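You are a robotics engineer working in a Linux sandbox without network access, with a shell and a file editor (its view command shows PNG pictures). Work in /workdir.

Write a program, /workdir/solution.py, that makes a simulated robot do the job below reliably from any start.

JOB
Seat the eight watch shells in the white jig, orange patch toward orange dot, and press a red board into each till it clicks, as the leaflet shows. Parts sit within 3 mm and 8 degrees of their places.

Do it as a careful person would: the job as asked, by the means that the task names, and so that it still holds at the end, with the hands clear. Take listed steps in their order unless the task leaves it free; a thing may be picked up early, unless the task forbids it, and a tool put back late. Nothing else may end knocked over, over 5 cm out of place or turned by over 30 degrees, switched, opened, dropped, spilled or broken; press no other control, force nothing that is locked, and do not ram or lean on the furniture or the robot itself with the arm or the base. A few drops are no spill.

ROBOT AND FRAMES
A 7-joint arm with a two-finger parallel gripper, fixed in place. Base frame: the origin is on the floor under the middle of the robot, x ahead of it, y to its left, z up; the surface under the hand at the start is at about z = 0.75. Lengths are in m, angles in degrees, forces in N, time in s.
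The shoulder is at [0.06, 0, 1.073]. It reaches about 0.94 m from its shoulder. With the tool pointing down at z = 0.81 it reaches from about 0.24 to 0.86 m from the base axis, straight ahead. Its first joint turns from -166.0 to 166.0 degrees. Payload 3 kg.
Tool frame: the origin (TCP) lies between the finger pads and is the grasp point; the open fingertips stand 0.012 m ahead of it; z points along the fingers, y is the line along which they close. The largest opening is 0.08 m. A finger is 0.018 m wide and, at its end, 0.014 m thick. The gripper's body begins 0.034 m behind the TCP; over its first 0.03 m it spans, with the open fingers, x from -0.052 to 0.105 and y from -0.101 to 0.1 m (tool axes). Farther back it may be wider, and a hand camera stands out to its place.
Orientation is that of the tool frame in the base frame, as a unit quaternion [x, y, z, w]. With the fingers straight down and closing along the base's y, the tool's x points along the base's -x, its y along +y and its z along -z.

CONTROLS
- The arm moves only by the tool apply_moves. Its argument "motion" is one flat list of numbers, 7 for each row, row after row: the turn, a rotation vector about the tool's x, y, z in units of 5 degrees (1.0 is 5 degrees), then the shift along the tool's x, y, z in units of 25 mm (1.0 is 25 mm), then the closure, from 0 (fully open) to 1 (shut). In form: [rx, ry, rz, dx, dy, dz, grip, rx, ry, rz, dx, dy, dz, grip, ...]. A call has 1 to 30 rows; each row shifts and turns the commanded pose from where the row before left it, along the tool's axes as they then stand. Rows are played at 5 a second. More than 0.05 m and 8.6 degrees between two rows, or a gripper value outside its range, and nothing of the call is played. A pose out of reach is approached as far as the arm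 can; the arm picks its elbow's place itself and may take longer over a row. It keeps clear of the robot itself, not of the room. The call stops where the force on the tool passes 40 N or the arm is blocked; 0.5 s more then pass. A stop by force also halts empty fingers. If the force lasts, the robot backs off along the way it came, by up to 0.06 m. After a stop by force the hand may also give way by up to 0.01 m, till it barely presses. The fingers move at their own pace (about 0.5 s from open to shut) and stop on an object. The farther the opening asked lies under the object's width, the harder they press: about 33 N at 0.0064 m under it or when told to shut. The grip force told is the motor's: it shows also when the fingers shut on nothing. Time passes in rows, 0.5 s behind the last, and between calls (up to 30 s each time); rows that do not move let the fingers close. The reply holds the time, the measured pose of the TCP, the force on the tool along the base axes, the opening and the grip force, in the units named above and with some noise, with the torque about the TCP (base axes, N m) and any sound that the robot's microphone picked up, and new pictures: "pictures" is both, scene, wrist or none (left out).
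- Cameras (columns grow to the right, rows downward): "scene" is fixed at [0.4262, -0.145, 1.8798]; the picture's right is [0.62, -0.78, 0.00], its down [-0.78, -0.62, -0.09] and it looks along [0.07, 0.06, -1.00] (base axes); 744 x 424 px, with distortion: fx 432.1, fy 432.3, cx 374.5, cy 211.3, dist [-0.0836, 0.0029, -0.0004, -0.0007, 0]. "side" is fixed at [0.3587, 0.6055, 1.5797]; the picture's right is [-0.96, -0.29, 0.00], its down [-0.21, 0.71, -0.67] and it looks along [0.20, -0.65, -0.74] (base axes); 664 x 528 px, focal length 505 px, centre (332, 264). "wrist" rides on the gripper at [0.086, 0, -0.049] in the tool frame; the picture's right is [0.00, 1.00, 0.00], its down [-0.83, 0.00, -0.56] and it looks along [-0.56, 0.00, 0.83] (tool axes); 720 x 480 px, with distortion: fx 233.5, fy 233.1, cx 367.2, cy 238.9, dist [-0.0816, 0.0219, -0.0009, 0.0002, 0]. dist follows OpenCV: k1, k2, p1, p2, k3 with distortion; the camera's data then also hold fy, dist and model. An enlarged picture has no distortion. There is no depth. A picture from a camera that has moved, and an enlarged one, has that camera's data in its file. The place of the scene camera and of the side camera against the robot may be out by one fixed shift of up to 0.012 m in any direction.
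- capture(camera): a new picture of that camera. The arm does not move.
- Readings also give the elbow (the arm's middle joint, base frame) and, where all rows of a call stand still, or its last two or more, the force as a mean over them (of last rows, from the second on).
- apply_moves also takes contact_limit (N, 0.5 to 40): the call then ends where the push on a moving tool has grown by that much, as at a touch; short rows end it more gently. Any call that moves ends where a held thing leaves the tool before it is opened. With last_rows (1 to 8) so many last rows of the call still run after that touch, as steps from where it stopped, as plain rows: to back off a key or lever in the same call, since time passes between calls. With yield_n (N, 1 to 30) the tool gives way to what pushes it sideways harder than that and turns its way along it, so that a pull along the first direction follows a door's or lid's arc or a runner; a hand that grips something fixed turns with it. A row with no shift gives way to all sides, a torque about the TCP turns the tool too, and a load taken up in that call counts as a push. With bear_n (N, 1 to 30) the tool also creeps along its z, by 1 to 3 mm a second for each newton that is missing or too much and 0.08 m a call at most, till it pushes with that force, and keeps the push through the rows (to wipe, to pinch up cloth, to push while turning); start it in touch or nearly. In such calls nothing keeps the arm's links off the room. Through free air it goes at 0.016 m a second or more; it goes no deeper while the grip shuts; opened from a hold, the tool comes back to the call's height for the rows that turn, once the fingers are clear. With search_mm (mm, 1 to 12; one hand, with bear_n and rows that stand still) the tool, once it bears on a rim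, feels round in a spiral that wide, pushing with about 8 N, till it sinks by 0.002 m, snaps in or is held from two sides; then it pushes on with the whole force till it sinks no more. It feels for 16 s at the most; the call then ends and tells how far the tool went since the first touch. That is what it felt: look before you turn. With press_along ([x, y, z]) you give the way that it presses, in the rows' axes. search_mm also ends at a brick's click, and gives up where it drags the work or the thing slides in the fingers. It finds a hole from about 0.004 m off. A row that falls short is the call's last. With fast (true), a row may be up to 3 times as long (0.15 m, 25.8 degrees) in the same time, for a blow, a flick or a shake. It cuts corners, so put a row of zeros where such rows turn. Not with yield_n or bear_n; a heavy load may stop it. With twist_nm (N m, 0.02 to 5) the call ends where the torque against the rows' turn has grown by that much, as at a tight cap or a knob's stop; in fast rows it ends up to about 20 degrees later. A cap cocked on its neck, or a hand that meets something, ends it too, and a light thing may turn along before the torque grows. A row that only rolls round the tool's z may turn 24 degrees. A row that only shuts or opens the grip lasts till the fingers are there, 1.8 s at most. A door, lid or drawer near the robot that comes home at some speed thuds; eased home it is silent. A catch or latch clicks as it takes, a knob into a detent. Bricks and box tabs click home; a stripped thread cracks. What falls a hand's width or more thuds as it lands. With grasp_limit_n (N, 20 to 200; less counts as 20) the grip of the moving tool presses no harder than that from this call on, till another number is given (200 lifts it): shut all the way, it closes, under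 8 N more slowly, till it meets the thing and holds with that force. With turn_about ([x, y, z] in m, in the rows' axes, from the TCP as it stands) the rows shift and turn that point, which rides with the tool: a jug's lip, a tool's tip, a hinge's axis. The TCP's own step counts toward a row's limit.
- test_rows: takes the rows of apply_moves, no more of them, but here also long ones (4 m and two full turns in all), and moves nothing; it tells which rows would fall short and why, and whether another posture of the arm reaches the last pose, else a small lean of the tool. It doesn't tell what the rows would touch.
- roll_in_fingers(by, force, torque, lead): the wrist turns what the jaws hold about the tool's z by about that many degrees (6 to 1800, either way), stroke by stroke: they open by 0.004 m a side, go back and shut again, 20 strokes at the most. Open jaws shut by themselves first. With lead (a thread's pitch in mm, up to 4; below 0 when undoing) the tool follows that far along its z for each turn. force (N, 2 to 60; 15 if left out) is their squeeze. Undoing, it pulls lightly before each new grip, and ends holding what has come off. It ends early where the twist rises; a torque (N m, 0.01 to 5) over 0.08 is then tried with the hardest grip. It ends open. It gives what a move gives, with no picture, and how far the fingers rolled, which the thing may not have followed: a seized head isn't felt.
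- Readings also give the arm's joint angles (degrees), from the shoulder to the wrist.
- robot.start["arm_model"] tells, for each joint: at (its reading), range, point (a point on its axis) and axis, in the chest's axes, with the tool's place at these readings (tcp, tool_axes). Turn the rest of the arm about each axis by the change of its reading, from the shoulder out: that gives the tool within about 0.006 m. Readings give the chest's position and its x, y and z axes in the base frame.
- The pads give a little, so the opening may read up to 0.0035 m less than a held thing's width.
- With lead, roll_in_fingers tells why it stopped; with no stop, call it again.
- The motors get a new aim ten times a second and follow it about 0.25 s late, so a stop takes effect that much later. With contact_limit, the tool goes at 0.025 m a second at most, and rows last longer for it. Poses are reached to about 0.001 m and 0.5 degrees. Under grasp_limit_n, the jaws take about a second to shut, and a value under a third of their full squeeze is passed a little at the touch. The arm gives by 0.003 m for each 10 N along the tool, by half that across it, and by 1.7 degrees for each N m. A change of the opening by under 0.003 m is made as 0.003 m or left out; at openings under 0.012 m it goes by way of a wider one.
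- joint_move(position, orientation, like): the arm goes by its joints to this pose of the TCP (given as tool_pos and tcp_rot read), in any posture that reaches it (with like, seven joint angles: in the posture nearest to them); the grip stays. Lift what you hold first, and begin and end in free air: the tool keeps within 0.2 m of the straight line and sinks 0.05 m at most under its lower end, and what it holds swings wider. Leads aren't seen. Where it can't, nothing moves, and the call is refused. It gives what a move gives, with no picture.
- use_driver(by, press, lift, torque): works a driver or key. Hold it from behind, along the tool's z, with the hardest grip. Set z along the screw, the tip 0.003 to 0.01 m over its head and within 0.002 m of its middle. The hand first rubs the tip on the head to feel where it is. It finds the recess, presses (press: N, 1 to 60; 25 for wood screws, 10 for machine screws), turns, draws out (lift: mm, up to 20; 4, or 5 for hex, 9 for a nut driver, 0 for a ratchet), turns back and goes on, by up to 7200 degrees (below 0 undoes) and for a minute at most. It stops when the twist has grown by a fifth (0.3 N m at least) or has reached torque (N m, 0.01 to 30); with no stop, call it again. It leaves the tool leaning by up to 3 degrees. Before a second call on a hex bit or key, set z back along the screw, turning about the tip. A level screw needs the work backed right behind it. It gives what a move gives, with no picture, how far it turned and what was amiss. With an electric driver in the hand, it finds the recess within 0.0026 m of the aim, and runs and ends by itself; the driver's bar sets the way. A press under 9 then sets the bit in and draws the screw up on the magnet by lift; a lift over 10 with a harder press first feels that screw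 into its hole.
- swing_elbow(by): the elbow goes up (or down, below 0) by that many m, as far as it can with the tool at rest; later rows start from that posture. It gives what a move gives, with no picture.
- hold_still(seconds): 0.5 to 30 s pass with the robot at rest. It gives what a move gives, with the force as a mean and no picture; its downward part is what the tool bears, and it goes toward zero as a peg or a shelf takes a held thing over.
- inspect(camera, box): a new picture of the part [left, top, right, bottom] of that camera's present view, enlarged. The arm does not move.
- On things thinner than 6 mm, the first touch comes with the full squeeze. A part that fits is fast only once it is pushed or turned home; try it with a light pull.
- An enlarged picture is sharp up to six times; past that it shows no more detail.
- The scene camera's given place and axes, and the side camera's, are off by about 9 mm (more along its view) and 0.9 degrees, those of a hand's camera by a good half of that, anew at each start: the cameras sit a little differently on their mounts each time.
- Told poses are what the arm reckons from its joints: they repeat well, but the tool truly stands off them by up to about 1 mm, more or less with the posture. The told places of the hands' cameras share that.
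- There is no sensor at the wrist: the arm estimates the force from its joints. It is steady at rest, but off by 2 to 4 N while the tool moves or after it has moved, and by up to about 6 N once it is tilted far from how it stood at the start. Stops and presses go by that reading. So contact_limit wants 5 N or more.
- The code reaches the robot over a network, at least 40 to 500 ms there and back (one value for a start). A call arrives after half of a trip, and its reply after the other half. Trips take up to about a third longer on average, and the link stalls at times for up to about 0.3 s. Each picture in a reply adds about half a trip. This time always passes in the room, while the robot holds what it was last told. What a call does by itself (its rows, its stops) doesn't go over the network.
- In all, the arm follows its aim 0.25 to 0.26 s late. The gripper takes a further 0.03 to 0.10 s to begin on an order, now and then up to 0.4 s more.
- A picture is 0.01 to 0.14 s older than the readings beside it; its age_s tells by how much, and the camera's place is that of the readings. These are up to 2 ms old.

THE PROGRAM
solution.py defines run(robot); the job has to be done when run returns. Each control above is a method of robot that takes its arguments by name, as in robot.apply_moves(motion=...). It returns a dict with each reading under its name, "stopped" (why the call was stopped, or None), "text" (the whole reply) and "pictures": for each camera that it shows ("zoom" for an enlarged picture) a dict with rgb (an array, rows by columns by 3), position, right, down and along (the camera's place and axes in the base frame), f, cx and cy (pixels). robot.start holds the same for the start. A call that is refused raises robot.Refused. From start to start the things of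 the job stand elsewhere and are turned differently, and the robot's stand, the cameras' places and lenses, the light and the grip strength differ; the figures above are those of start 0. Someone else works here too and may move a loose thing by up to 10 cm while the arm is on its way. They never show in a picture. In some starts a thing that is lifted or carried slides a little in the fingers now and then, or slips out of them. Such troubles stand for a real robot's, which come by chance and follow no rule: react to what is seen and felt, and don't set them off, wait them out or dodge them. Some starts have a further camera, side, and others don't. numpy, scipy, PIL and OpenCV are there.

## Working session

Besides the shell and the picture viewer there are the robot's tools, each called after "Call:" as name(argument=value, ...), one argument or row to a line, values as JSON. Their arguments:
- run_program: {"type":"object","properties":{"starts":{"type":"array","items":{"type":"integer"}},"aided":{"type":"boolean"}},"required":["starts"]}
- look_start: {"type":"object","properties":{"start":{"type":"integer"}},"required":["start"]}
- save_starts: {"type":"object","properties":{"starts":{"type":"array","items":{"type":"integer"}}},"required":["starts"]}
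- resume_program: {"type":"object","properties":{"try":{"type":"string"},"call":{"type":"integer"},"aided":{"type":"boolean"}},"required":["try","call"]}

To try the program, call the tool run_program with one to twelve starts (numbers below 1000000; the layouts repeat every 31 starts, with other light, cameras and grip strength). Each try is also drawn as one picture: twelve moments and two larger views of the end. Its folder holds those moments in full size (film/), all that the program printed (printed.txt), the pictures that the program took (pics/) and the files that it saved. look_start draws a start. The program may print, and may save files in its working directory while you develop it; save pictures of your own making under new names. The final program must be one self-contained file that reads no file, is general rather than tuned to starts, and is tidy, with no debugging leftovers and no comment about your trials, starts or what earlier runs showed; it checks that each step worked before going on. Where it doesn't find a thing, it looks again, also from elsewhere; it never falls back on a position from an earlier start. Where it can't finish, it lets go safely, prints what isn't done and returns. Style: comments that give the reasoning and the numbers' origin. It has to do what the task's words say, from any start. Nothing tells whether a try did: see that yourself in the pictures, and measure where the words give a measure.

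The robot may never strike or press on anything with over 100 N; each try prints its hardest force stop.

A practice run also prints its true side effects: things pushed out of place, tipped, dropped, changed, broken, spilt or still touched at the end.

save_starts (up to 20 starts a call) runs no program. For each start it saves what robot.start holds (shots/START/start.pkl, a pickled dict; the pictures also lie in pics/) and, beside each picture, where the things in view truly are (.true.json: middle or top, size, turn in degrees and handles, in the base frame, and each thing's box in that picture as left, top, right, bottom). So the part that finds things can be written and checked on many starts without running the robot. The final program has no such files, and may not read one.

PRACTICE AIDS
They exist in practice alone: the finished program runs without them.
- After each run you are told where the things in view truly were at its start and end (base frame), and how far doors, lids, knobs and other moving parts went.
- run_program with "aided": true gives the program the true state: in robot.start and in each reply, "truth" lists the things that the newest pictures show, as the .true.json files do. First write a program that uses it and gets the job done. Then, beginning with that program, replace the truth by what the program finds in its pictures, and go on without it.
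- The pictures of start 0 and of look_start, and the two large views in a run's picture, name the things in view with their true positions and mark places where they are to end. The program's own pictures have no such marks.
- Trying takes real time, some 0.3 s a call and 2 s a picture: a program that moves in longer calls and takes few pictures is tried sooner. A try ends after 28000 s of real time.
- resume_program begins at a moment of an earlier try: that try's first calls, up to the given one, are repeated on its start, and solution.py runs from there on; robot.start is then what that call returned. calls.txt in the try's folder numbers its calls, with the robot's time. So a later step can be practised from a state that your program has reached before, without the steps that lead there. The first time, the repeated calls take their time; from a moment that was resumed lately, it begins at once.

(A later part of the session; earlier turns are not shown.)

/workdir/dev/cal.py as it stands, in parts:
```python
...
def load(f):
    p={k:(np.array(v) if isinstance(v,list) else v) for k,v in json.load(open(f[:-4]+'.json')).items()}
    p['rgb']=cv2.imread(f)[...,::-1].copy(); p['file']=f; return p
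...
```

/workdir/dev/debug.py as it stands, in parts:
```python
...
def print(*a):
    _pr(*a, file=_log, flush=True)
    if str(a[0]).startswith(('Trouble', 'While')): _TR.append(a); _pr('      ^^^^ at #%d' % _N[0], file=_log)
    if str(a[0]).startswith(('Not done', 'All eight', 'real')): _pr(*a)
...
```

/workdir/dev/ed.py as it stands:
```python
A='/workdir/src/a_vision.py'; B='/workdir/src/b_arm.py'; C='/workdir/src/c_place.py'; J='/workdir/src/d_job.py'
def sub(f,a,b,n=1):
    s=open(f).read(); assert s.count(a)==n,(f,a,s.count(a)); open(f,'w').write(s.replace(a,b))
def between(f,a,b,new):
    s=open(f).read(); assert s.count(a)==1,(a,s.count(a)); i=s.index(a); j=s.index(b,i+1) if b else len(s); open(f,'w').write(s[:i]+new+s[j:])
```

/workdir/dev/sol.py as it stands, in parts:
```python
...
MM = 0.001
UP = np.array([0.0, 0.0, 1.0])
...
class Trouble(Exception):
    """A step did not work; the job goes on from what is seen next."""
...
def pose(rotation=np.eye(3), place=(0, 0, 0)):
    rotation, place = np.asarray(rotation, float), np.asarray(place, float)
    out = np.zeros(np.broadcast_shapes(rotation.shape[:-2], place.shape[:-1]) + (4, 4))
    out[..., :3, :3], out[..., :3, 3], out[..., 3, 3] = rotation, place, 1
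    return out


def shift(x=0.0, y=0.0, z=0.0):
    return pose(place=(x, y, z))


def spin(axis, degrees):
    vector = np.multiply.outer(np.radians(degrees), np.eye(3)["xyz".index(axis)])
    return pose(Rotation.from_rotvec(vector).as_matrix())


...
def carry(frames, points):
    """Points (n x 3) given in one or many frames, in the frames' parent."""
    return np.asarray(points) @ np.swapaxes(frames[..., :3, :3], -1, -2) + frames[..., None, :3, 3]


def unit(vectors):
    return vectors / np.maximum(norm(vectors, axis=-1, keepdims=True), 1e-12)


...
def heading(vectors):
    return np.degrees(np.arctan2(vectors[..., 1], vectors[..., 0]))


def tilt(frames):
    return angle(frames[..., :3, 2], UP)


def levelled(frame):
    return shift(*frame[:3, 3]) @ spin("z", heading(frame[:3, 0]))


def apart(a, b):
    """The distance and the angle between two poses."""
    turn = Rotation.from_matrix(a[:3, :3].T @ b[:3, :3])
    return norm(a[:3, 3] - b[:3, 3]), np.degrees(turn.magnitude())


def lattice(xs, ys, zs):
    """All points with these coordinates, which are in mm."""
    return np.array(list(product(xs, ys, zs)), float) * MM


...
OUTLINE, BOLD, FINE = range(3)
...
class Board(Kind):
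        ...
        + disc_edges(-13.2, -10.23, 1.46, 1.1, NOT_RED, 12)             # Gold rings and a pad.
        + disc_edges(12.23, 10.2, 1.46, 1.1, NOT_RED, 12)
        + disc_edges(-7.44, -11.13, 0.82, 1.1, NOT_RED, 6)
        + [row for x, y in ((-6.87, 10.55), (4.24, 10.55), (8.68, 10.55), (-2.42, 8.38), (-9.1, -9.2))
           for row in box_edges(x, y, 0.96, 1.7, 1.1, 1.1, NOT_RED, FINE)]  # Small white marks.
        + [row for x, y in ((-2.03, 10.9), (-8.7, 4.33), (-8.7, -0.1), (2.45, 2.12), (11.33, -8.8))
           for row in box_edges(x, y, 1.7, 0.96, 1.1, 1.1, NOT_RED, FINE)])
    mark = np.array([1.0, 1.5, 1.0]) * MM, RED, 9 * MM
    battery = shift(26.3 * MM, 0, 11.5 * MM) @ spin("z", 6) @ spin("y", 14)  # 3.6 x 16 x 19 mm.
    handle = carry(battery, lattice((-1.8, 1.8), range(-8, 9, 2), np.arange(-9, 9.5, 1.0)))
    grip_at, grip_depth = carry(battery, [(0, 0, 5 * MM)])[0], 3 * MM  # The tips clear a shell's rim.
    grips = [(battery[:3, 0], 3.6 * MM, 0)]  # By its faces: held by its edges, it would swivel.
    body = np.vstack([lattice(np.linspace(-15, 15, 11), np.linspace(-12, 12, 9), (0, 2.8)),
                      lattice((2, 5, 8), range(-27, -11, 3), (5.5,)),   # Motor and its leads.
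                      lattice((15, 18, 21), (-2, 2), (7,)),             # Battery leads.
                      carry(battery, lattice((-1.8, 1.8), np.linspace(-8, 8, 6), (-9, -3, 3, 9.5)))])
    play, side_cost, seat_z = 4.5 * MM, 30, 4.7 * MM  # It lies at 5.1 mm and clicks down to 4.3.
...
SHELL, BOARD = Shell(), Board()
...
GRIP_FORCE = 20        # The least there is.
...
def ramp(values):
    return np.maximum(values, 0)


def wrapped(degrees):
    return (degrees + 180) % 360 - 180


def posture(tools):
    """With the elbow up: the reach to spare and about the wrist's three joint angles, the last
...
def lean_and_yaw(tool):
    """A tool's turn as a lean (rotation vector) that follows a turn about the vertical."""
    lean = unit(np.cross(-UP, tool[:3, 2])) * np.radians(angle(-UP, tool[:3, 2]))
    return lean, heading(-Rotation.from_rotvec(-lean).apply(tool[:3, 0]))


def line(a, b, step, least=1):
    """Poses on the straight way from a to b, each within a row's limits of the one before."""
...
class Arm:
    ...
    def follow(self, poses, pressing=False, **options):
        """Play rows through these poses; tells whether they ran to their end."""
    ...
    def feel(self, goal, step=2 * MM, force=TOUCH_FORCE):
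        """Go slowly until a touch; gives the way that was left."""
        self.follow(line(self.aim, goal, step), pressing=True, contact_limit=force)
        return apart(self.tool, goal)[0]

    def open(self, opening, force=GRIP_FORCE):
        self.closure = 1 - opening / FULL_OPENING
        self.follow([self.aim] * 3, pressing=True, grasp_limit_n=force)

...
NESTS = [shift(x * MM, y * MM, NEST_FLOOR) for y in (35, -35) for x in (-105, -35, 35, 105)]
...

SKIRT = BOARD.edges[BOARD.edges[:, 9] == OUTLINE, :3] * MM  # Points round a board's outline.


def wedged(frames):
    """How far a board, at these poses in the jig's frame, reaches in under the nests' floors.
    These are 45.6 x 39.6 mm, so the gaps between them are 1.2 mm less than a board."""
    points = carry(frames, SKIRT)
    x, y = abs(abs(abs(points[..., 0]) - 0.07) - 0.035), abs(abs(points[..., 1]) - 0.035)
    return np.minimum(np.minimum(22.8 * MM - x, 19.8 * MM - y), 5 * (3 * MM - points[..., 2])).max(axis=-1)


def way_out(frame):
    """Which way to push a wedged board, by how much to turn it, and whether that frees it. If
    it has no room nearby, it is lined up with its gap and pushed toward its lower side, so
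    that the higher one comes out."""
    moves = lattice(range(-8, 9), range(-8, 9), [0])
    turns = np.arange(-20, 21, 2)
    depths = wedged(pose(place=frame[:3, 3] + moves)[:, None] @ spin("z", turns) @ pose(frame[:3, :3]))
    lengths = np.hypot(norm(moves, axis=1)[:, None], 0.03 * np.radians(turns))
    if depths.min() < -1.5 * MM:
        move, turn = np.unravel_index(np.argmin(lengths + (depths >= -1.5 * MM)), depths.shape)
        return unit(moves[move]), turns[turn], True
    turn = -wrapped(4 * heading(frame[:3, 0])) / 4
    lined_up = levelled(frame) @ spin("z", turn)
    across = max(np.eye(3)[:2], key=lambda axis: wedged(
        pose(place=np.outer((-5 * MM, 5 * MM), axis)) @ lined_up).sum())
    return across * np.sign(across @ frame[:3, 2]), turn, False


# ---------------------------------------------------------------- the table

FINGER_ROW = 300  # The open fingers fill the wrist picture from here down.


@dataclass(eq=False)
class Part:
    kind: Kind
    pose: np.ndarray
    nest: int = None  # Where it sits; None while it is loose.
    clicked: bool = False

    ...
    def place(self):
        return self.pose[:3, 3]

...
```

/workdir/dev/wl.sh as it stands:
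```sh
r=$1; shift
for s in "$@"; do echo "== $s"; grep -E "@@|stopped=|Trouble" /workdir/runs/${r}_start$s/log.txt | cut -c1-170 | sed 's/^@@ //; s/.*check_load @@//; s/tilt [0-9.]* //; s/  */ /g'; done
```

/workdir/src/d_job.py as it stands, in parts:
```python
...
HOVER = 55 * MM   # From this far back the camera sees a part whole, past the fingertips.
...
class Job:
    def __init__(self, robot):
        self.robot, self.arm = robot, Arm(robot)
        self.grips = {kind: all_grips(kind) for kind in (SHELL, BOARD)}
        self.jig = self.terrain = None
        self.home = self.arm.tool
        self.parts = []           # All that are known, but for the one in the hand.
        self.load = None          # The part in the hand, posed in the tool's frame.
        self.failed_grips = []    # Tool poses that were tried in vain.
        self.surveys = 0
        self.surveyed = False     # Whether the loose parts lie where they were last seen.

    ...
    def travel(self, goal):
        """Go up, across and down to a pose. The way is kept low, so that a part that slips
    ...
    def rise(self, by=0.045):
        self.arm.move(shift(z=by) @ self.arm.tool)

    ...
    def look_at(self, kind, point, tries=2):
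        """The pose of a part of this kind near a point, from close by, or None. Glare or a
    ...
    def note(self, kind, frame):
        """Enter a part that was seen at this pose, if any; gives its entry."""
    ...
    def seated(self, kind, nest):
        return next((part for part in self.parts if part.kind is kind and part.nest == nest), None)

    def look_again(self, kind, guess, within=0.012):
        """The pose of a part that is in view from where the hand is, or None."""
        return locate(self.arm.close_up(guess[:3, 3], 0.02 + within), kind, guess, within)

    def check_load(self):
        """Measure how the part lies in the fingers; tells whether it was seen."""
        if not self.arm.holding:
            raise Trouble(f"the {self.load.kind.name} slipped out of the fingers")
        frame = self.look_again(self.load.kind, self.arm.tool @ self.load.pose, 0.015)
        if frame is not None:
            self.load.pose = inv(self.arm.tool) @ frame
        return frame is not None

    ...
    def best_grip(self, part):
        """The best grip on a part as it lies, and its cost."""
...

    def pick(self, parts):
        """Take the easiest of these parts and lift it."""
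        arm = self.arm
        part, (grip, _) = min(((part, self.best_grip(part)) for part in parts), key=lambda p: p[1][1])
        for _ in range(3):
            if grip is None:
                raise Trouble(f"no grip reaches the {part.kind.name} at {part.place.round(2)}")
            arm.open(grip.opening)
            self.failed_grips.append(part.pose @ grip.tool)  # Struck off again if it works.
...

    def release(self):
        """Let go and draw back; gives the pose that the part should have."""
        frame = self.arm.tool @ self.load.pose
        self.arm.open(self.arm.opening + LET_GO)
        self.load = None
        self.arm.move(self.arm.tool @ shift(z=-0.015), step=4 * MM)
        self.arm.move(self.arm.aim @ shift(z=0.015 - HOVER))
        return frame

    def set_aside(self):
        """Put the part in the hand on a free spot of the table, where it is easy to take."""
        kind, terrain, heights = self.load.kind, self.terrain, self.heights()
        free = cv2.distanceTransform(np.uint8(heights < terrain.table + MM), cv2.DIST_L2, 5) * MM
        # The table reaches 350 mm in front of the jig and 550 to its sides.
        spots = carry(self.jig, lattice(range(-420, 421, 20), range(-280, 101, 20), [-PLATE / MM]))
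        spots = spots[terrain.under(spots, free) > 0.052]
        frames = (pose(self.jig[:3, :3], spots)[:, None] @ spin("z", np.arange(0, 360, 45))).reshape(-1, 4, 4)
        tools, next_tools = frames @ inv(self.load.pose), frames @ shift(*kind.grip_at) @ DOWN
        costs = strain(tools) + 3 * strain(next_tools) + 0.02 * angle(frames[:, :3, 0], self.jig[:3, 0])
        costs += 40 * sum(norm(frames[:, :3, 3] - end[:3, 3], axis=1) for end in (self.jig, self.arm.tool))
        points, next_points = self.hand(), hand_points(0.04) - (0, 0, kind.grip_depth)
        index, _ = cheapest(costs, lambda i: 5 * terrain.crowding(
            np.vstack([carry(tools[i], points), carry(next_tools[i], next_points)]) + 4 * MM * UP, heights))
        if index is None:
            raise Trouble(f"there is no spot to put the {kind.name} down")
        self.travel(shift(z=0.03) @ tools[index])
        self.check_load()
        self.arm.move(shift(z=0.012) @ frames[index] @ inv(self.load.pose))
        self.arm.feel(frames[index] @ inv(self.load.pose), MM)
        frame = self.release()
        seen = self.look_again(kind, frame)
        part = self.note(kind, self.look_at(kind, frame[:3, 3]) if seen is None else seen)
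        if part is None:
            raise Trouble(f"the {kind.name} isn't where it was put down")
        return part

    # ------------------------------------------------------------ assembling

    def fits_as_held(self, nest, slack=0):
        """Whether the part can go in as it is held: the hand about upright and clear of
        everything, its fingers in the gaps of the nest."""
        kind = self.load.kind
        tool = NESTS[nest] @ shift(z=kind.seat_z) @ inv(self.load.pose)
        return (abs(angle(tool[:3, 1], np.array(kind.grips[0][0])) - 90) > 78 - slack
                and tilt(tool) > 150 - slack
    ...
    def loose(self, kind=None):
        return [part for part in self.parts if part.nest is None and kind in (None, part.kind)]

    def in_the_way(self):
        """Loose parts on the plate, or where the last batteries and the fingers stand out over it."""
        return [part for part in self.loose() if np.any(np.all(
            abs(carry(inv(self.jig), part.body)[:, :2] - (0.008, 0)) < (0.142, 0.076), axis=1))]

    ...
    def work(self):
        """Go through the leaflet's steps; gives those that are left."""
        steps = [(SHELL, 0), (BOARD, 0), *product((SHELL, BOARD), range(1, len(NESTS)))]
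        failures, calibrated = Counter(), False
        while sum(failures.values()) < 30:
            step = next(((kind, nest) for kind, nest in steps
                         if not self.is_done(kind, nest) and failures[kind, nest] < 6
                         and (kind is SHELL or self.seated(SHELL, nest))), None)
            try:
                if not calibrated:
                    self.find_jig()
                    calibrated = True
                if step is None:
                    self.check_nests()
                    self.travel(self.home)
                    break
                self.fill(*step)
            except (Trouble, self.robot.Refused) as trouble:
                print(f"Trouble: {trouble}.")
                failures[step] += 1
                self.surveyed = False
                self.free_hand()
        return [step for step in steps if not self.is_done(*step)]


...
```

```bash
cd /workdir && r=$(ls runs | tail -1 | cut -c1-3); echo $r; sh dev/wl.sh $r 12 74 136 | cut -c1-150
```

```text
024
== 12
grip 29.4
77 start [ 69. -14.6 -0.7] yaw -79.5 n [2.9 1.1] motor [ 48.5 -23.5 3.5] F [ 1. 5. -3.] w 2.6 h [-1. 10.] 
86 (14, -27, 0)(0, 0, -5) [ 69.1 -15.4 -0.3] yaw -83.1 n [ 2.9 -0.1] motor [ 48. -23. 3.8] F [ 12. -24. 2.] w 2.5 h [-1. 9.] 
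94 (14, -27, 0)(0, 0, -1) [ 69.4 -15.6 -0.5] yaw -83.3 n [3. 0.] motor [ 48.3 -23.2 3.6] F [ 14. -26. 0.] w 2.4 h [-1. 10.] 
103 (14, -27, 0)(0, 0, -1) [ 69.5 -16.1 -0.5] yaw -83.3 n [ 3. -0.2] motor [ 48.4 -23.7 3.6] F [ 14. -26. 0.] w 2.5 h [-1. 10.] 
111 (14, -27, 0)(0, 0, -1) [ 69.2 -17.2 -0.4] yaw -84.2 n [ 2.8 -0.2] motor [ 48. -24.4 3.6] F [ 14. -25. 0.] w 2.6 h [-1. 10.] 
120 (14, -27, 0)(0, 0, 0) [ 69.5 -18. -0.8] yaw -84.6 n [ 2.8 -0.2] motor [ 48.3 -25.1 3.2] F [ 16. -25. -2.] w 2.7 h [-1. 10.] 
128 (14, -27, 0)(0, 0, 0) [ 69.3 -19.9 -0.6] yaw -84.6 n [3. 0.1] motor [ 48. -27. 3.5] F [ 15. -28. 1.] w 2.7 h [-1. 10.] 
136 (14, -27, 0)(0, 0, 0) [ 69.4 -21.2 -0.9] yaw -85.0 n [2.8 0.2] motor [ 48.1 -28. 3.2] F [ 13. -25. -1.] w 2.7 h [-1. 10.] 
145 (14, -27, 0)(0, 0, 0) [ 69.7 -22.2 -1.1] yaw -84.8 n [ 2.8 -0.2] motor [ 48.5 -29.2 2.9] F [ 15. -25. 0.] w 2.6 h [-1. 11.] 
154 (14, -27, 0)(0, 0, 0) [ 69.7 -24.2 -1.2] yaw -85.2 n [2.9 0.3] motor [ 48.4 -31. 2.9] F [ 13. -25. -0.] w 2.6 h [-1. 11.] 
163 (14, -27, 0)(0, 0, 0) [ 69.6 -26.1 -0.9] yaw -85.3 n [3.2 0.4] motor [ 48.3 -32.9 3.3] F [ 14. -26. 0.] w 2.6 h [-1. 10.] 
172 (24, -12, 0)(0, 0, -6) [ 69.7 -27.7 -0.9] yaw -86.3 n [3.2 0.2] motor [ 48.3 -34.1 3.4] F [ 25. -11. -2.] w 3.1 h [-0. 10.] 
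181 (24, -12, 0)(0, 0, -5) [ 69.5 -28.7 -0.8] yaw -86.3 n [3.1 0.3] motor [ 48. -35.1 3.4] F [ 24. -11. 1.] w 3.0 h [-0. 11.] 
190 (24, -12, 0)(0, 0, -5) [ 69.7 -29.5 -1.1] yaw -86.3 n [3.2 0.2] motor [ 48.3 -35.8 3.1] F [ 23. -14. 2.] w 3.0 h [-1. 11.] 
198 (24, -12, 0)(0, 0, -5) [ 69.4 -30.8 -0.3] yaw -86.5 n [3. 0.7] motor [ 48. -37.1 3.9] F [ 24. -11. -0.] w 2.9 h [ 2. 10.] 
207 (0, 0, 0)(0, 0, 0) [ 69.4 -31.2 -0.8] yaw -85.8 n [3.1 0.5] motor [ 48. -37.7 3.4] F [ 4. 2. -1.] w 2.6 h [ 2. 11.] 
Trouble stuck
== 74
grip 31.1
97 start [ 68.9 -14.5 -0.1] yaw -79.2 n [3.5 1. ] motor [ 48.4 -23.5 4.3] F [ 0. 5. -4.] w 2.5 h [-1. 9.] 
106 (14, -27, 0)(0, 0, -1) [ 69.2 -15. -0.6] yaw -80.4 n [3. 1.1] motor [ 48.6 -23.6 3.6] F [ 12. -22. 0.] w 2.5 h [-1. 10.] 
114 (14, -27, 0)(0, 0, 0) [ 69.6 -17. -0.6] yaw -80.5 n [3.1 1.1] motor [ 49. -25.5 3.7] F [ 14. -28. -0.] w 2.5 h [-1. 10.] 
123 (14, -27, 0)(0, 0, 0) [ 69.6 -19.5 -0.1] yaw -80.4 n [3.2 1.5] motor [ 49. -28. 4.3] F [ 15. -25. -0.] w 2.5 h [-1. 9.] 
132 (14, -27, 0)(0, 0, 0) [ 70.1 -21.5 -1. ] yaw -79.9 n [3.2 1.3] motor [ 49.5 -30.2 3.3] F [ 12. -27. -0.] w 2.5 h [-2. 10.] 
141 (14, -27, 0)(0, 0, -1) [ 70.1 -21.8 -1. ] yaw -79.2 n [3.3 1.4] motor [ 49.6 -30.7 3.4] F [ 14. -26. -0.] w 2.5 h [-2. 10.] 
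150 (14, -27, 0)(0, 0, -1) [ 69.9 -21.7 -0.9] yaw -79.2 n [2.9 1.5] motor [ 49.4 -30.6 3.4] F [ 14. -26. 0.] w 2.5 h [-2. 10.] 
159 (14, -27, 0)(0, 0, -1) [ 69.8 -21.6 -0.8] yaw -79.3 n [3. 1.7] motor [ 49.3 -30.5 3.6] F [ 15. -27. 0.] w 2.5 h [-1. 10.] 
168 (14, -27, 0)(0, 0, -1) [ 69.9 -21.5 -1. ] yaw -79.4 n [3. 1.6] motor [ 49.3 -30.3 3.3] F [ 15. -27. 0.] w 2.5 h [-1. 10.] 
177 (14, -27, 0)(0, 0, -1) [ 69.7 -22. -0.4] yaw -79.2 n [3.1 1.9] motor [ 49.2 -30.9 4.1] F [ 14. -25. -1.] w 2.5 h [-1. 10.] 
186 (14, -27, 0)(0, 0, -1) [ 69.9 -22. -0.8] yaw -79.1 n [3.1 1.8] motor [ 49.4 -30.9 3.6] F [ 13. -27. 0.] w 2.5 h [-1. 10.] 
195 (24, -12, 0)(0, 0, -7) [ 69.7 -22. -0.4] yaw -79.9 n [3. 1.9] motor [ 49.1 -30.6 4. ] F [ 23. -13. -2.] w 3.4 h [-0. 10.] 
204 (24, -12, 0)(0, 0, -7) [ 69.7 -21.9 -0.4] yaw -79.8 n [3.4 1.9] motor [ 49.1 -30.6 4.2] F [ 24. -12. -0.] w 3.6 h [-0. 10.] 
213 (24, -12, 0)(0, 0, -7) [ 69.6 -22. -0.2] yaw -79.7 n [3.3 1.7] motor [ 49.1 -30.7 4.3] F [ 10. -14. -2.] w 2.8 h [ 9. 15.] 
 216.1 #130 follow stopped=stopped in row 1: the held thing left the tool; the commanded pose is now the measured one heard=None F [3.1, -0.1, 0.9] at
Trouble the board slipped out of the fingers
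== 136
grip 41.9
83 start [ 68.7 -14.6 -0.2] yaw -79.2 n [3.1 0.7] motor [ 48.2 -23.6 4. ] F [-1. 4. -3.] w 2.5 h [1. 7.] 
92 (18, -30, 0)(0, 0, -5) [ 69.3 -15.3 -0.4] yaw -82.9 n [ 2.8 -0.3] motor [ 48.3 -23. 3.6] F [ 13. -25. 0.] w 2.3 h [1. 7.] 
101 (18, -30, 0)(0, 0, -4) [ 69. -16.7 -0.3] yaw -85.7 n [ 2.9 -0.6] motor [ 47.7 -23.4 3.7] F [ 18. -28. -2.] w 2.5 h [1. 7.] 
110 (18, -30, 0)(0, 0, -1) [ 69.1 -18.2 -0.3] yaw -86.2 n [ 2.8 -0.5] motor [ 47.7 -24.7 3.7] F [ 18. -30. -1.] w 2.5 h [1. 8.] 
119 (18, -30, 0)(0, 0, 0) [ 69.7 -19.7 -0.3] yaw -85.7 n [ 2.9 -0.3] motor [ 48.3 -26.4 3.7] F [ 18. -29. 1.] w 2.5 h [0. 8.] 
128 (18, -30, 0)(0, 0, -1) [ 69.7 -21.3 -0.8] yaw -85.9 n [ 2.8 -0.2] motor [ 48.2 -27.8 3.2] F [ 18. -29. 0.] w 2.5 h [0. 8.] 
136 (18, -30, 0)(0, 0, -1) [ 70. -22.8 -1. ] yaw -86.1 n [ 2.8 -0.1] motor [ 48.5 -29.3 3.1] F [ 17. -31. 1.] w 2.5 h [0. 8.] UNSEEN
145 (18, -30, 0)(0, 0, 0) [ 69.8 -24.5 -0.7] yaw -85.3 n [ 2.9 -0.1] motor [ 48.5 -31.3 3.3] F [ 18. -28. 0.] w 2.5 h [0. 8.] UNSEEN
154 (18, -30, 0)(0, 0, -1) [ 69.8 -26.8 -0.9] yaw -85.4 n [2.9 0.2] motor [ 48.5 -33.5 3.2] F [ 18. -27. -2.] w 2.5 h [0. 8.] UNSEEN
163 (18, -30, 0)(0, 0, -1) [ 69.8 -29.1 -0.9] yaw -85.5 n [3. 0.4] motor [ 48.4 -35.7 3.2] F [ 17. -27. -2.] w 2.5 h [0. 8.] UNSEEN
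173 (18, -30, 0)(0, 0, -1) [ 69.6 -29.8 -0.5] yaw -85.3 n [3.1 0.1] motor [ 48.2 -36.6 3.6] F [ 11. -21. 0.] w 2.5 h [0. 8.] UNSEEN
182 (28, -12, 0)(0, 0, -6) [ 70.7 -31.1 -0.7] yaw -88.5 n [ 3.4 -0.1] motor [ 49. -36.7 3.6] F [ 29. -12. 1.] w 2.6 h [0. 8.] UNSEEN
191 (28, -12, 0)(0, 0, -3) [ 70.1 -32.7 -0.7] yaw -86.6 n [3.4 0.3] motor [ 48.6 -38.9 3.7] F [ 29. -12. 0.] w 2.7 h [0. 8.] 
200 (28, -12, 0)(0, 0, -5) [ 69.7 -33.7 -0.6] yaw -86.9 n [2.9 0.4] motor [ 48.2 -39.9 3.5] F [ 28. -11. -1.] w 2.7 h [1. 8.] 
208 (28, -12, 0)(0, 0, -5) [ 69.5 -35.2 -0.6] yaw -87.0 n [2.9 0.4] motor [ 48. -41.4 3.6] F [ 28. -12. 1.] w 2.7 h [1. 8.] 
218 (0, 0, 0)(0, 0, 0) [ 69.2 -36.1 -0.1] yaw -85.5 n [3. 0.4] motor [ 47.8 -42.7 4.1] F [ 5. -1. -0.] w 2.5 h [1. 8.] 
Trouble stuck
```

```bash
cd /workdir && cat dev/po.py | head -30; python3 - <<'E'
import sys,glob,re,ast; import numpy as np
def rd(f):
    out=[]
    for l in open(f):
        L=re.findall(r'\[[^\]]*\]',l)
        if len(L)>=4: out.append((int(l.split()[0]),l.split()[1],int(l.split()[2]),np.array(ast.literal_eval(L[0])),np.array(ast.literal_eval(L[3]))))
    return out
np.set_printoptions(suppress=True,linewidth=200,precision=2)
for f in sorted(glob.glob('runs/01[1368]_*/readings.txt')+glob.glob('runs/02[23]_*/readings.txt')):
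    R=rd(f); J=np.array([r[4] for r in R])
    print(f[5:20], len(R), 'swings', sum(r[1]=='swing_elbow' for r in R), 'j1',J[:,0].min(),J[:,0].max(),'j3',J[:,2].min(),J[:,2].max(),'j5',J[:,4].min(),J[:,4].max(),'j7',J[:,6].min(),J[:,6].max())
R=rd('runs/016_start12/readings.txt')
for r in R[28:46]: print(r[:3],r[3],r[4].round())
E
```

```text
import sys,re,glob,ast; sys.path.insert(0,'/workdir/dev')
from sol import *
np.set_printoptions(suppress=True,linewidth=200,precision=1)
def rd(f):
    out=[]
    for l in open(f):
        b=re.findall(r'\[[^\]]*\]',l)
        if len(b)>=4:
            p,q,F,j=[ast.literal_eval(x) for x in b[:4]]
            out.append((int(l.split()[0]),pose(Rotation.from_quat(q).as_matrix(),p),np.array(j),np.array(F)))
    return out
if __name__=='__main__':
    for n,T,j,F in rd('runs/016_start12/readings.txt')[-7:]+rd('runs/015_start12/readings.txt')[20:24]:
        print(n,j,np.array(posture(T))*[1000,1,1,1],'j7+45',round(j[6]+45), strain(T))
    A=[(T,j) for f in glob.glob('runs/01[1-6]_*/readings.txt') for n,T,j,F in rd(f)]
    T=np.array([a for a,b in A]); J=np.array([b for a,b in A]); P=np.array(posture(T)).T
    m=abs(J[:,2])<20
    for name,e in (('bend',P[:,2]-J[:,5]),('twist',wrapped(P[:,3]-J[:,6]-45)),('roll',P[:,1]-abs(J[:,4]))):
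        print(name,np.percentile(e[m],[0,1,10,50,90,99,100]))
    print(np.percentile(J,[0,1,50,99,100],axis=0))
013_start12/rea 45 swings 3 j1 -36.0 9.2 j3 -24.4 23.6 j5 -65.1 26.4 j7 -92.5 82.1
013_start14/rea 67 swings 5 j1 -40.7 10.6 j3 -36.7 28.0 j5 -51.1 30.0 j7 -159.5 85.9
013_start2/read 47 swings 2 j1 -14.3 25.3 j3 -26.5 19.5 j5 -36.6 30.5 j7 -66.1 92.1
013_start3/read 60 swings 4 j1 13.4 69.6 j3 -27.4 31.4 j5 -44.1 29.2 j7 -174.7 79.9
013_start8/read 68 swings 2 j1 -26.5 25.6 j3 -28.8 18.8 j5 -36.4 30.4 j7 -103.8 89.5
016_start12/rea 22 swings 3 j1 -118.4 8.5 j3 -20.8 78.5 j5 -89.5 26.4 j7 -209.4 82.2
016_start2/read 78 swings 2 j1 -26.4 25.0 j3 -21.9 19.5 j5 -36.7 35.0 j7 -71.4 90.7
016_start3/read 49 swings 4 j1 13.2 66.2 j3 -30.4 31.5 j5 -44.6 38.2 j7 -75.2 89.5
016_start8/read 148 swings 3 j1 -31.0 25.4 j3 -25.9 18.8 j5 -36.5 30.2 j7 -101.7 89.6
018_start12/rea 200 swings 9 j1 -46.1 8.5 j3 -24.4 45.6 j5 -41.8 60.6 j7 -99.3 82.2
018_start2/read 222 swings 5 j1 -16.2 32.9 j3 -31.6 21.9 j5 -36.8 60.1 j7 -93.0 91.3
018_start3/read 82 swings 6 j1 13.4 69.6 j3 -29.7 31.3 j5 -44.1 29.2 j7 -177.1 79.5
018_start8/read 227 swings 5 j1 -31.5 25.5 j3 -26.3 30.3 j5 -36.7 30.3 j7 -102.2 89.5
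022_start105/re 111 swings 1 j1 -23.8 21.9 j3 -29.2 16.4 j5 -40.8 53.4 j7 -80.5 80.7
022_start12/rea 116 swings 3 j1 -29.4 20.3 j3 -28.4 23.9 j5 -41.8 47.6 j7 -77.0 82.3
022_start136/re 25 swings 3 j1 -13.2 19.5 j3 -27.7 15.2 j5 -33.8 49.2 j7 -86.4 79.9
022_start167/re 72 swings 6 j1 -9.2 36.5 j3 -44.0 1.4 j5 -33.9 53.6 j7 -84.4 73.6
022_start198/re 71 swings 6 j1 -6.6 33.8 j3 -44.3 1.7 j5 -34.4 53.1 j7 -83.7 74.3
022_start229/re 22 swings 2 j1 -20.1 34.6 j3 -30.3 14.3 j5 -38.9 49.7 j7 -79.2 79.7
022_start43/rea 111 swings 1 j1 -22.0 27.3 j3 -34.7 15.3 j5 -39.8 52.1 j7 -79.3 79.5
022_start74/rea 119 swings 6 j1 -8.8 33.1 j3 -47.7 1.2 j5 -34.4 66.2 j7 -84.3 73.0
023_start12/rea 73 swings 3 j1 -29.7 10.6 j3 -22.5 24.4 j5 -42.2 26.5 j7 -100.4 82.5
023_start136/re 69 swings 3 j1 -12.1 19.6 j3 -27.7 13.9 j5 -34.0 43.7 j7 -86.2 79.1
023_start198/re 71 swings 6 j1 -6.0 33.5 j3 -45.9 0.9 j5 -34.1 52.5 j7 -83.9 73.3
023_start43/rea 62 swings 1 j1 -22.1 17.9 j3 -28.5 15.5 j5 -40.0 29.3 j7 -106.2 79.2
```

```bash
cd /workdir && python3 - <<'E'
import sys,glob,re,ast; sys.path.insert(0,'dev')
from po import *
for f,a,b in (('016_start12',14,22),('023_start198',0,24)):
    names={int(l.split()[0]):l.split()[1:3] for l in open(f'runs/{f}/readings.txt')}
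    for n,T,j,F in rd(f'runs/{f}/readings.txt')[a:b]:
        print(n,names[n],(T[:3,3]*1000).round(),'yaw %.0f lean %.0f'%(lean_and_yaw(T)[1],180-tilt(T)),j.round(),(np.array(posture(T))[1:]-[0,0,45]).round())
    print()
E
tail -8 runs/016_start12/log.txt | cut -c1-250
```

```text
26 ['swing_elbow', '0'] [ 510. -348. 1122.] yaw 0 lean 0 [-17.   2. -21. 109.   1.  70. -38.] [  0.  70. -38.]
28 ['apply_moves', '19'] [ 588. -118.  892.] yaw 0 lean 0 [ -4.  14.  -8. 129.   3.  36. -15.] [  0.  36. -12.]
30 ['apply_moves', '3'] [ 588. -118.  892.] yaw 0 lean 0 [ -4.  14.  -8. 129.   3.  36. -15.] [  0.  36. -12.]
31 ['apply_moves', '30'] [ 552. -114.  839.] yaw 105 lean 20 [ -8.  17. -12. 143. -48.   1. -74.] [ 17.  -2. -99.]
32 ['apply_moves', '1'] [ 552. -114.  839.] yaw 105 lean 20 [ -8.  17. -12. 143. -48.   1. -74.] [ 17.  -2. -99.]
34 ['apply_moves', '3'] [ 552. -114.  839.] yaw 105 lean 20 [ -8.  17. -12. 143. -48.   1. -74.] [ 17.  -2. -99.]
35 ['apply_moves', '30'] [ 431. -126.  839.] yaw -115 lean 13 [-118.   51.   78.  155.  -90.   38. -209.] [18.  1. 76.]
36 ['apply_moves', '4'] [ 431. -125.  841.] yaw -115 lean 13 [-118.   52.   78.  155.  -89.   39. -209.] [18.  2. 75.]

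2 ['apply_moves', '8'] [ 537. -230.  990.] yaw -26 lean 0 [ 18.   4. -44. 128.   4.  50.  -3.] [ 0. 50. -0.]
4 ['apply_moves', '15'] [614. -43. 872.] yaw 0 lean 18 [ 34.  23. -35. 126.  -9.  35.   8.] [20. 36. 22.]
5 ['swing_elbow', '0'] [614. -43. 872.] yaw 0 lean 18 [ 20.  20. -21. 126. -18.  36.  15.] [20. 36. 22.]
7 ['apply_moves', '14'] [614. -43. 872.] yaw 0 lean 18 [ -6.  20.  -2. 123.  28.  43. -30.] [ 17.  40. -29.]
9 ['apply_moves', '29'] [614. -43. 892.] yaw 90 lean 25 [  8.  18.  -7. 124. -34.  44. -63.] [ 24.  40. -62.]
11 ['apply_moves', '10'] [614. -43. 892.] yaw 80 lean 0 [ -5.  16.   1. 126.  -1.  38. -84.] [  0.  37. -84.]
13 ['apply_moves', '19'] [614. -43. 872.] yaw 1 lean 0 [  6.  19. -10. 126.   6.  35.  -9.] [ 0. 35. -5.]
15 ['apply_moves', '22'] [614. -43. 892.] yaw -80 lean 25 [  2.  21. -13. 118.  34.  56.  46.] [15. 52. 49.]
17 ['apply_moves', '11'] [614. -44. 832.] yaw -90 lean 0 [ 17.  26. -21. 126.  17.  31.  73.] [ 0. 30. 85.]
18 ['swing_elbow', '0'] [614. -44. 832.] yaw -90 lean 0 [ 17.  26. -21. 126.  17.  31.  73.] [ 0. 30. 85.]
20 ['apply_moves', '3'] [614. -44. 832.] yaw -90 lean 0 [ 17.  26. -21. 126.  17.  31.  73.] [ 0. 30. 85.]
21 ['apply_moves', '21'] [ 511.  -46. 1122.] yaw 0 lean 0 [ 20. -20. -23. 130.  -9.  68.   1.] [ 0. 68. -6.]
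22 ['swing_elbow', '0'] [ 511.  -46. 1122.] yaw 0 lean 0 [ 20. -20. -23. 130.  -9.  68.   1.] [ 0. 68. -6.]
24 ['apply_moves', '17'] [ 511.  255. 1122.] yaw -0 lean 0 [ 32.  -7.  -2. 119.   0.  68.  30.] [ 0. 68. 29.]
26 ['apply_moves', '30'] [ 509. -346. 1121.] yaw -0 lean 0 [  8.   2. -46. 109.   2.  70. -39.] [  0.  70. -37.]
27 ['swing_elbow', '0'] [ 509. -346. 1121.] yaw -0 lean 0 [  8.   2. -46. 109.   2.  70. -39.] [  0.  70. -37.]
29 ['apply_moves', '19'] [ 588. -118.  891.] yaw -0 lean 0 [ 20.  17. -32. 129.  15.  37. -23.] [  0.  36. -12.]
30 ['swing_elbow', '0'] [ 588. -118.  892.] yaw -0 lean 0 [ 20.  17. -32. 129.  15.  37. -23.] [  0.  36. -12.]
32 ['apply_moves', '3'] [ 588. -118.  892.] yaw -0 lean 0 [ 20.  17. -32. 129.  15.  37. -23.] [  0.  36. -12.]
33 ['apply_moves', '22'] [ 555. -125.  839.] yaw -74 lean 14 [ 18.  19. -27. 139.  52.  16.  17.] [16.  8. 42.]
34 ['swing_elbow', '0'] [ 555. -125.  839.] yaw -74 lean 14 [  2.  17. -12. 140.  41.  12.  26.] [16.  8. 42.]
36 ['apply_moves', '3'] [ 555. -125.  839.] yaw -74 lean 14 [  2.  17. -12. 140.  41.  12.  25.] [16.  8. 42.]
37 ['apply_moves', '4'] [ 564. -123.  804.] yaw -74 lean 14 [ -2.  24.  -6. 137.  47.   8.  21.] [14.  4. 44.]
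38 ['apply_moves', '10'] [ 568. -123.  786.] yaw -74 lean 14 [ -4.  27.  -4. 135.  49.   7.  18.] [15.  2. 44.]

  60.5 #29    look_at board near [ 0.587 -0.119  0.772]: [ 594.8 -116.4  761.5] yaw -168.7 tilt 3.7 share 0.73
  60.5 #29    survey SURVEY blue ['[534.3 257.9 749.7] yaw 178.4 tilt 0.0', '[ 649.7 -376.3  749.7] yaw 180.0 tilt 0.0'] leaflet [[0.814, 0.166, 0.75], [0.814, -0.264, 0.75]] parts Counter({'board': 1})
  71.3 #33    look_again board: [ 594.2 -116.2  761.6] yaw -168.8 tilt 3.0 share 0.72 | vs guess [ 0.6 -0.4  0. ] yaw -0.1 tilt 0.7
Trouble the way leads out of reach
      ^^^^ at #35
While freeing the hand: the way leads out of reach.
      ^^^^ at #36
real 39 cpu 3 troubles 2
```

```bash
cd /workdir && ls runs/011_start9 | head -20; f=runs/011_start9/log.txt; [ -f $f ] || f=runs/011_start9/printed.txt; grep -n -B8 -A12 "at 92 N" $f | cut -c1-260; for d in runs/011_start*; do f=$d/log.txt; [ -f $f ] || f=$d/printed.txt; grep -o "heard=[^F]*" $f; done | sort | uniq -c
```

```text
calls.txt
film
film.png
log.txt
map1.png
map2.png
pics
printed.txt
solution.py
survey1.pkl
survey2.pkl
194- 760.0 #409 fill > ======== board 5
195- 770.8 #414    look_again board: [ 472.2 -150.9  750.4] yaw 165.1 tilt 0.4 share 0.82 | vs guess [-0.3  0.2  0.1] yaw -0.0 tilt 0.9
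196- 775.9 #416    feel left [ 0.4  0.3 -0.4] F [-0.8, -0.6, -0.2] 
197- 781.2 #419    pick held [27.8  0.  21.6] yaw 0.0 tilt 12.0 w 16.1 joints [35.5, 22.1, -41.7, 149.8, 84.0, 11.5, 109.9]
198- 781.2 #420    look_again board: [ 472.9 -151.1  783.4] yaw 164.0 tilt 2.3 share 0.85 | vs guess [0.1 0.6 0.9] yaw -1.0 tilt 1.9
199- 788.8 #423    look_again shell: [576.4 187.5 766.1] yaw -89.8 tilt 0.3 share 0.97 | vs guess [ 0.1 -0.   0.2] yaw -0.0 tilt 0.1
200- 788.8 #423    find_seat vs nest [0.  0.8 5.3] yaw 0.0 tilt 0.0[43.3, 23.3, -28.9, 128.6, 39.4, 35.9, 72.6]
201- 791.2 #425    look_again board: [576.2 186.6 784.3] yaw -89.6 tilt 0.2 share 0.86 | vs guess [ 0.1 -0.1  0. ] yaw 0.1 tilt 0.3
202: 795.8 #427    follow stopped=stopped in row 7: the force on the tool passed its limit at 92 N (the readings are from after the stop); the commanded pose is now the measured one heard=None F [0.2, -0.5, -0.2] at [0.5778, 0.1592, 0.7944] j [41.2, 30.4, -23.
203: 795.8 #427    feel left [ 0.9 -0.8  2.1] F [0.2, -0.5, -0.2] stopped in row 7: the force on the tool passed its limit at 92 N (the readings are from after the stop); the commanded pose is now the measured one
204- 795.8 #428    look_again board: None share 0.31 | vs guess 
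205-Trouble: the board doesn't go in as it is held.
206-      ^^^^ at #428
207- 798.3 #430    look_again board: [579.4 191.3 812.3] yaw -96.3 tilt 18.0 share 0.78 | vs guess [-5.1  2.7  8.9] yaw -6.6 tilt 18.1
208- 798.3 #430 set_aside > ASIDE
209- 804.4 #433    look_again board: [709.9 353.1 780.5] yaw -90.0 tilt 0.2 share 0.81 | vs guess [-0.2 -0.3  0.2] yaw -0.2 tilt 0.3
210- 809.7 #435    feel left [-0.3 -0.2  0.2] F [0.6, 0.3, 1.2] 
211- 815.0 #439    look_again board: [709.9 352.3 749.8] yaw -89.9 tilt 0.1 share 0.89 | vs guess [ 0.1 -0.1 -0.3] yaw 0.2 tilt 0.1
212- 815.0 #439    set_aside [709.9 352.3 749.8] yaw -89.9 tilt 0.1
213- 815.0 #439 fill > ======== board 5
214- 846.9 #452    look_at board near [ 0.833 -0.169  0.756]: [ 827.1 -165.8  761.8] yaw -63.8 tilt 21.9 share 0.80
215- 853.9 #455    look_at board near [0.764 0.221 0.756]: [772.3 219.3 749.9] yaw 112.7 tilt 0.2 share 0.89
    135 heard=None 
     63 heard=snap 
```

```bash
cd /workdir/dev && python3 - <<'E'
from ed import *
between(C, "SKIRT = BOARD.edges", "# ---------------------------------------------------------------- the table", '''SKIRT = BOARD.edges[BOARD.edges[:, 9] == OUTLINE, :3] * MM  # Points round a board's outline.


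def inside_floors(points):
    """How far points in the jig's frame lie within the outline of a nest's floor. The floors
    are 45.6 x 39.6 mm, so the gaps between them are 1.2 mm narrower than a board."""
    x, y = abs(abs(abs(points[..., 0]) - 0.07) - 0.035), abs(abs(points[..., 1]) - 0.035)
    return np.minimum(22.8 * MM - x, 19.8 * MM - y)


def ways_out(frame):
    """Ways to free a board that is wedged under a nest's floor, the likeliest first; none if
    it lies free. Each is a list of strokes: force, turn (rotation vector) and length."""
    skirt, motor = carry(frame, SKIRT), carry(frame, [BOARD.motor])[0]
    if not np.any((inside_floors(skirt) > -0.5 * MM) & (skirt[:, 2] < 2.5 * MM)):
        return []
    push, lift = 18, 10 * UP  # About what the pads hold without creeping.
    line_up = -wrapped(4 * heading(frame[:3, 0])) / 4
    lined_up, ways = levelled(frame) @ spin("z", line_up), []

    # Where there is room close by, it is pushed and turned into that.
    moves, turns = lattice(range(-8, 9), range(-8, 9), [0]), np.arange(-20, 21, 2)
    goals = (pose(place=moves)[:, None] @ levelled(frame) @ spin("z", turns)).reshape(-1, 4, 4)
    goals = goals[inside_floors(carry(goals, SKIRT)).max(axis=1) < -1.5 * MM]
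    if len(goals):
        goal = goals[np.argmin(norm(carry(goals, SKIRT) - skirt, axis=(1, 2)))]
        move = (goal - levelled(frame))[:3] @ (*BOARD.grip_at, 1)
        turn = wrapped(heading(goal[:3, 0]) - heading(frame[:3, 0]))
        ways.append([(push * unit((goal - frame)[:3, 3]), turn * UP, norm(move) + 3 * MM)])

    # In a gap it is lined up and pushed toward its lower side, so that the higher one comes
    # out. That side is tipped up, to 26 degrees for the guides' sake, and leads the way out.
    across = max(np.eye(3)[:2], key=lambda axis: sum(
        inside_floors(carry(lined_up, SKIRT) + side * axis).max() for side in (-5 * MM, 5 * MM)))
    low = across * np.copysign(1, across @ frame[:3, 2])
    ways.append([(push * low * (tilt(frame) < 5), line_up * UP, 0.02),
                 (lift, ramp(26 - tilt(frame)) * np.cross(UP, low), 0.02),
                 ((lift - push * low) / 2, 0 * UP, 0.006)])

    # A motor on a floor tilts the board by 5.7 degrees, unless its own edge is caught under
    # that floor. Then nothing helps but to slide the motor off, lengthwise.
    if inside_floors(motor) > -3 * MM and tilt(frame) < 4.6:
        moves = np.outer(np.arange(-60, 61) * MM, lined_up[:3, 0])
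        move = min(moves[inside_floors(motor + moves) < -9 * MM], key=norm)
        ways.insert(0, [(push * unit(move), line_up * UP, norm(move))])
    return ways


''')
sub(A, "    battery = shift(26.3 * MM", "    motor = np.array([5.0, -22.0, 3.0]) * MM\n    battery = shift(26.3 * MM")

between(J, "    def pick(self, parts):", "    def release(self):", '''    def grasp(self, part):
        """Look at a part once more from just above it, and shut the fingers on it."""
        arm, (grip, _) = self.arm, self.best_grip(part)
        for _ in range(3):
            if grip is None:
                break
            arm.open(grip.opening)
            self.failed_grips.append(part.pose @ grip.tool)  # Struck off again if it works.
            self.travel(part.pose @ grip.tool @ shift(z=-HOVER))
            self.failed_grips.pop()
            frame = self.look_for(part.kind, part.pose)
            if frame is None or apart(frame, part.pose)[0] > 6 * MM:
                raise Trouble(f"the {part.kind.name} is no longer where it was")
            part.pose = frame
            grip, _ = self.best_grip(part)
            if grip and apart(arm.tool, part.pose @ grip.tool)[1] < 15:
                break
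        if grip is None:
            raise Trouble(f"no grip reaches the {part.kind.name} at {part.place.round(2)}")
        tool = part.pose @ grip.tool
        self.failed_grips.append(tool)
        if abs(arm.opening - grip.opening) > MM:
            arm.open(grip.opening)
        distance, turn = apart(arm.tool, tool @ shift(z=-HOVER))
        if distance > 6 * MM or turn > 4:
            self.travel(tool @ shift(z=-HOVER))
        arm.move(tool @ shift(z=-0.02))
        if arm.feel(tool) > 3 * MM:
            raise Trouble(f"the hand touched something on its way to the {part.kind.name}")
        arm.open(0)
        if not arm.holding or abs(arm.opening - grip.width) > 3 * MM:
            arm.open(grip.opening)
            raise Trouble(f"the fingers didn't get hold of the {part.kind.name}")
        self.failed_grips.pop()
        self.parts.remove(part)
        self.load = Part(part.kind, grip.held)

    def pick(self, parts):
        """Take the easiest of these parts and lift it. A board that is wedged between the nests
        is eased out, with a new look and a new grip after each try."""
        arm, futile = self.arm, 0
        part = min(parts, key=lambda part: self.best_grip(part)[1])
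        for _ in range(8):
            self.grasp(part)
            ways = ways_out(inv(self.jig) @ part.pose) if part.kind is BOARD else []
            if ways:
                arm.open(0, force=200)
                for force, turn, length in ways[futile % len(ways)]:
                    arm.ease(self.jig[:3, :3] @ force, self.jig[:3, :3] @ turn, length)
            if arm.feel(shift(z=0.012) @ arm.tool, force=14) < 3 * MM and arm.holding:
                return self.rise(0.021)
            before, part = part.body, self.leave()
            futile += norm(part.body - before, axis=1).max() < 2 * MM
            if futile > 3:
                break
        self.stuck.append(part.place)
        raise Trouble(f"the {part.kind.name} at {part.place.round(2)} is stuck")

''')
sub(J, '''    def set_aside(self):''', '''    def leave(self):
        """Let go of the part and see how it lies; gives its entry."""
        kind = self.load.kind
        part = self.note(kind, self.look_for(kind, self.release()))
        if part is None:
            raise Trouble(f"the {kind.name} isn't where it was let go")
        return part

    def set_aside(self):''')
between(J, "        frame = self.release()\n        seen =", "    # ------------------------------------------------------------ assembling", "        return self.leave()\n\n")
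sub(J, '''    def check_load(self):''', '''    def look_for(self, kind, guess):
        """The same, but going to look from other sides if need be."""
        frame = self.look_again(kind, guess)
        return self.look_at(kind, guess[:3, 3], tries=3) if frame is None else frame

    def check_load(self):''')
sub(J, '''        self.surveys = 0
''', '''        self.stuck = []           # Places of parts that can't be got loose.
        self.surveys = 0
''')
sub(J, '''        return [part for part in self.parts if part.nest is None and kind in (None, part.kind)]
''', '''        return [part for part in self.parts if part.nest is None and kind in (None, part.kind)
                and not self.stuck_near(part.place, 0.008)]

    def stuck_near(self, point, within):
        return any(norm(place - point) < within for place in self.stuck)
''')
sub(J, '''                         and (kind is SHELL or self.seated(SHELL, nest))), None)''', '''                         and not self.stuck_near((self.jig @ NESTS[nest])[:3, 3], 0.05)
                         and (kind is SHELL or self.seated(SHELL, nest))), None)''')
sub(B, '''    def open(self, opening, force=GRIP_FORCE):''', '''    def ease(self, force, turn, length):
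        """Push what is held with a steady force and turn it slowly, until it has gone that far
        or stays put. A wedged part only creeps, by 0.2 mm and 0.6 degrees a second."""
        start, shut, turned, trail = self.tool, self.opening, 0.0, []
        while self.holding and len(trail) < 150 and apart(self.tool, start)[0] < length:
            if self.opening < shut + 0.6 * MM:  # A part that lags in its turn prises the jaws open.
                turned = min(turned + 1.5, norm(turn))
            lack = (force + self.reading["ft_force"]) / 4 * MM  # Arm and pads give 1 mm for 4 N.
            goal = pose(Rotation.from_rotvec(turned * unit(turn), degrees=True).as_matrix() @ start[:3, :3],
                        self.aim[:3, 3] + lack / max(1, norm(lack) / (2.5 * MM)))
            self.follow(line(self.aim, goal, MM, least=5), pressing=True)
            trail.append(np.r_[self.tool[:3, 3] / MM, turned])
            if len(trail) > 8 and norm(trail[-1] - trail[-9]) < 0.6:
                break
        self.follow(line(self.aim, self.tool, 2 * MM), pressing=True)

    def open(self, opening, force=GRIP_FORCE):''')
E
grep -n "self.jig = self.terrain = None" -n ../src/d_job.py; sed -n '/def work/,$p' ../src/d_job.py
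```

```text
19:        self.jig = self.terrain = None
    def work(self):
        """Go through the leaflet's steps; gives those that are left."""
        steps = [(SHELL, 0), (BOARD, 0), *product((SHELL, BOARD), range(1, len(NESTS)))]
        failures, calibrated = Counter(), False
        while sum(failures.values()) < 30:
            step = next(((kind, nest) for kind, nest in steps
                         if not self.is_done(kind, nest) and failures[kind, nest] < 6
                         and not self.stuck_near((self.jig @ NESTS[nest])[:3, 3], 0.05)
                         and (kind is SHELL or self.seated(SHELL, nest))), None)
            try:
                if not calibrated:
                    self.find_jig()
                    calibrated = True
                if step is None:
                    self.check_nests()
                    self.travel(self.home)
                    break
                self.fill(*step)
            except (Trouble, self.robot.Refused) as trouble:
                print(f"Trouble: {trouble}.")
                failures[step] += 1
                self.surveyed = False
                self.free_hand()
        return [step for step in steps if not self.is_done(*step)]


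def run(robot):
    left = Job(robot).work()
    if left:
        print("Not done:", ", ".join(f"{kind.name} in nest {nest + 1}" for kind, nest in left))
    else:
        print("All eight shells are seated, and each board has clicked home.")
```

```bash
cd /workdir && python3 - <<'E'
import json,glob
for s in range(16):
    seen={}
    for f in glob.glob(f'shots/{s}/pics/*.true.json'):
        d=json.load(open(f)); L=d if isinstance(d,list) else d.get('things',d)
        for t in L:
            if 'board' in t['name']: seen[tuple(t['centre'])]=t
    print(s,len(seen),' '.join('%d/%d'%(round(t['foot_top_z'][0]*1000-750),t['tilt']) for t in seen.values() if (t['tilt'],t['foot_top_z'][0])!=(0,0.75)))
E
```

```text
0 8 -11/35 0/15 -1/29 11/5 -6/15
1 8 -2/7 -4/23 -4/14 0/27
2 8 -3/8 -2/10 0/14 4/0 11/4
3 8 -5/13 12/0 11/4 0/5 12/0 4/0
4 8 0/3 4/0 -3/19 12/0 -1/15
5 8 -5/24 -5/12 -3/15 0/16 -11/32 -2/9 -2/9
6 8 0/22 0/5 -2/9 11/1
7 8 4/9 0/3 4/0
8 8 11/1 11/6 12/0 0/3
9 8 0/20 -1/26 -3/12
10 8 3/13 0/17 -4/21 0/9 12/0
11 8 0/23 -4/32 -2/20 12/0 0/12
12 8 11/3 -3/9 -3/10 12/0
13 8 0/3 4/0 1/14 0/14 4/0
14 8 12/5 0/22 -3/27 -1/25 0/18
15 8 -3/10 4/0
```

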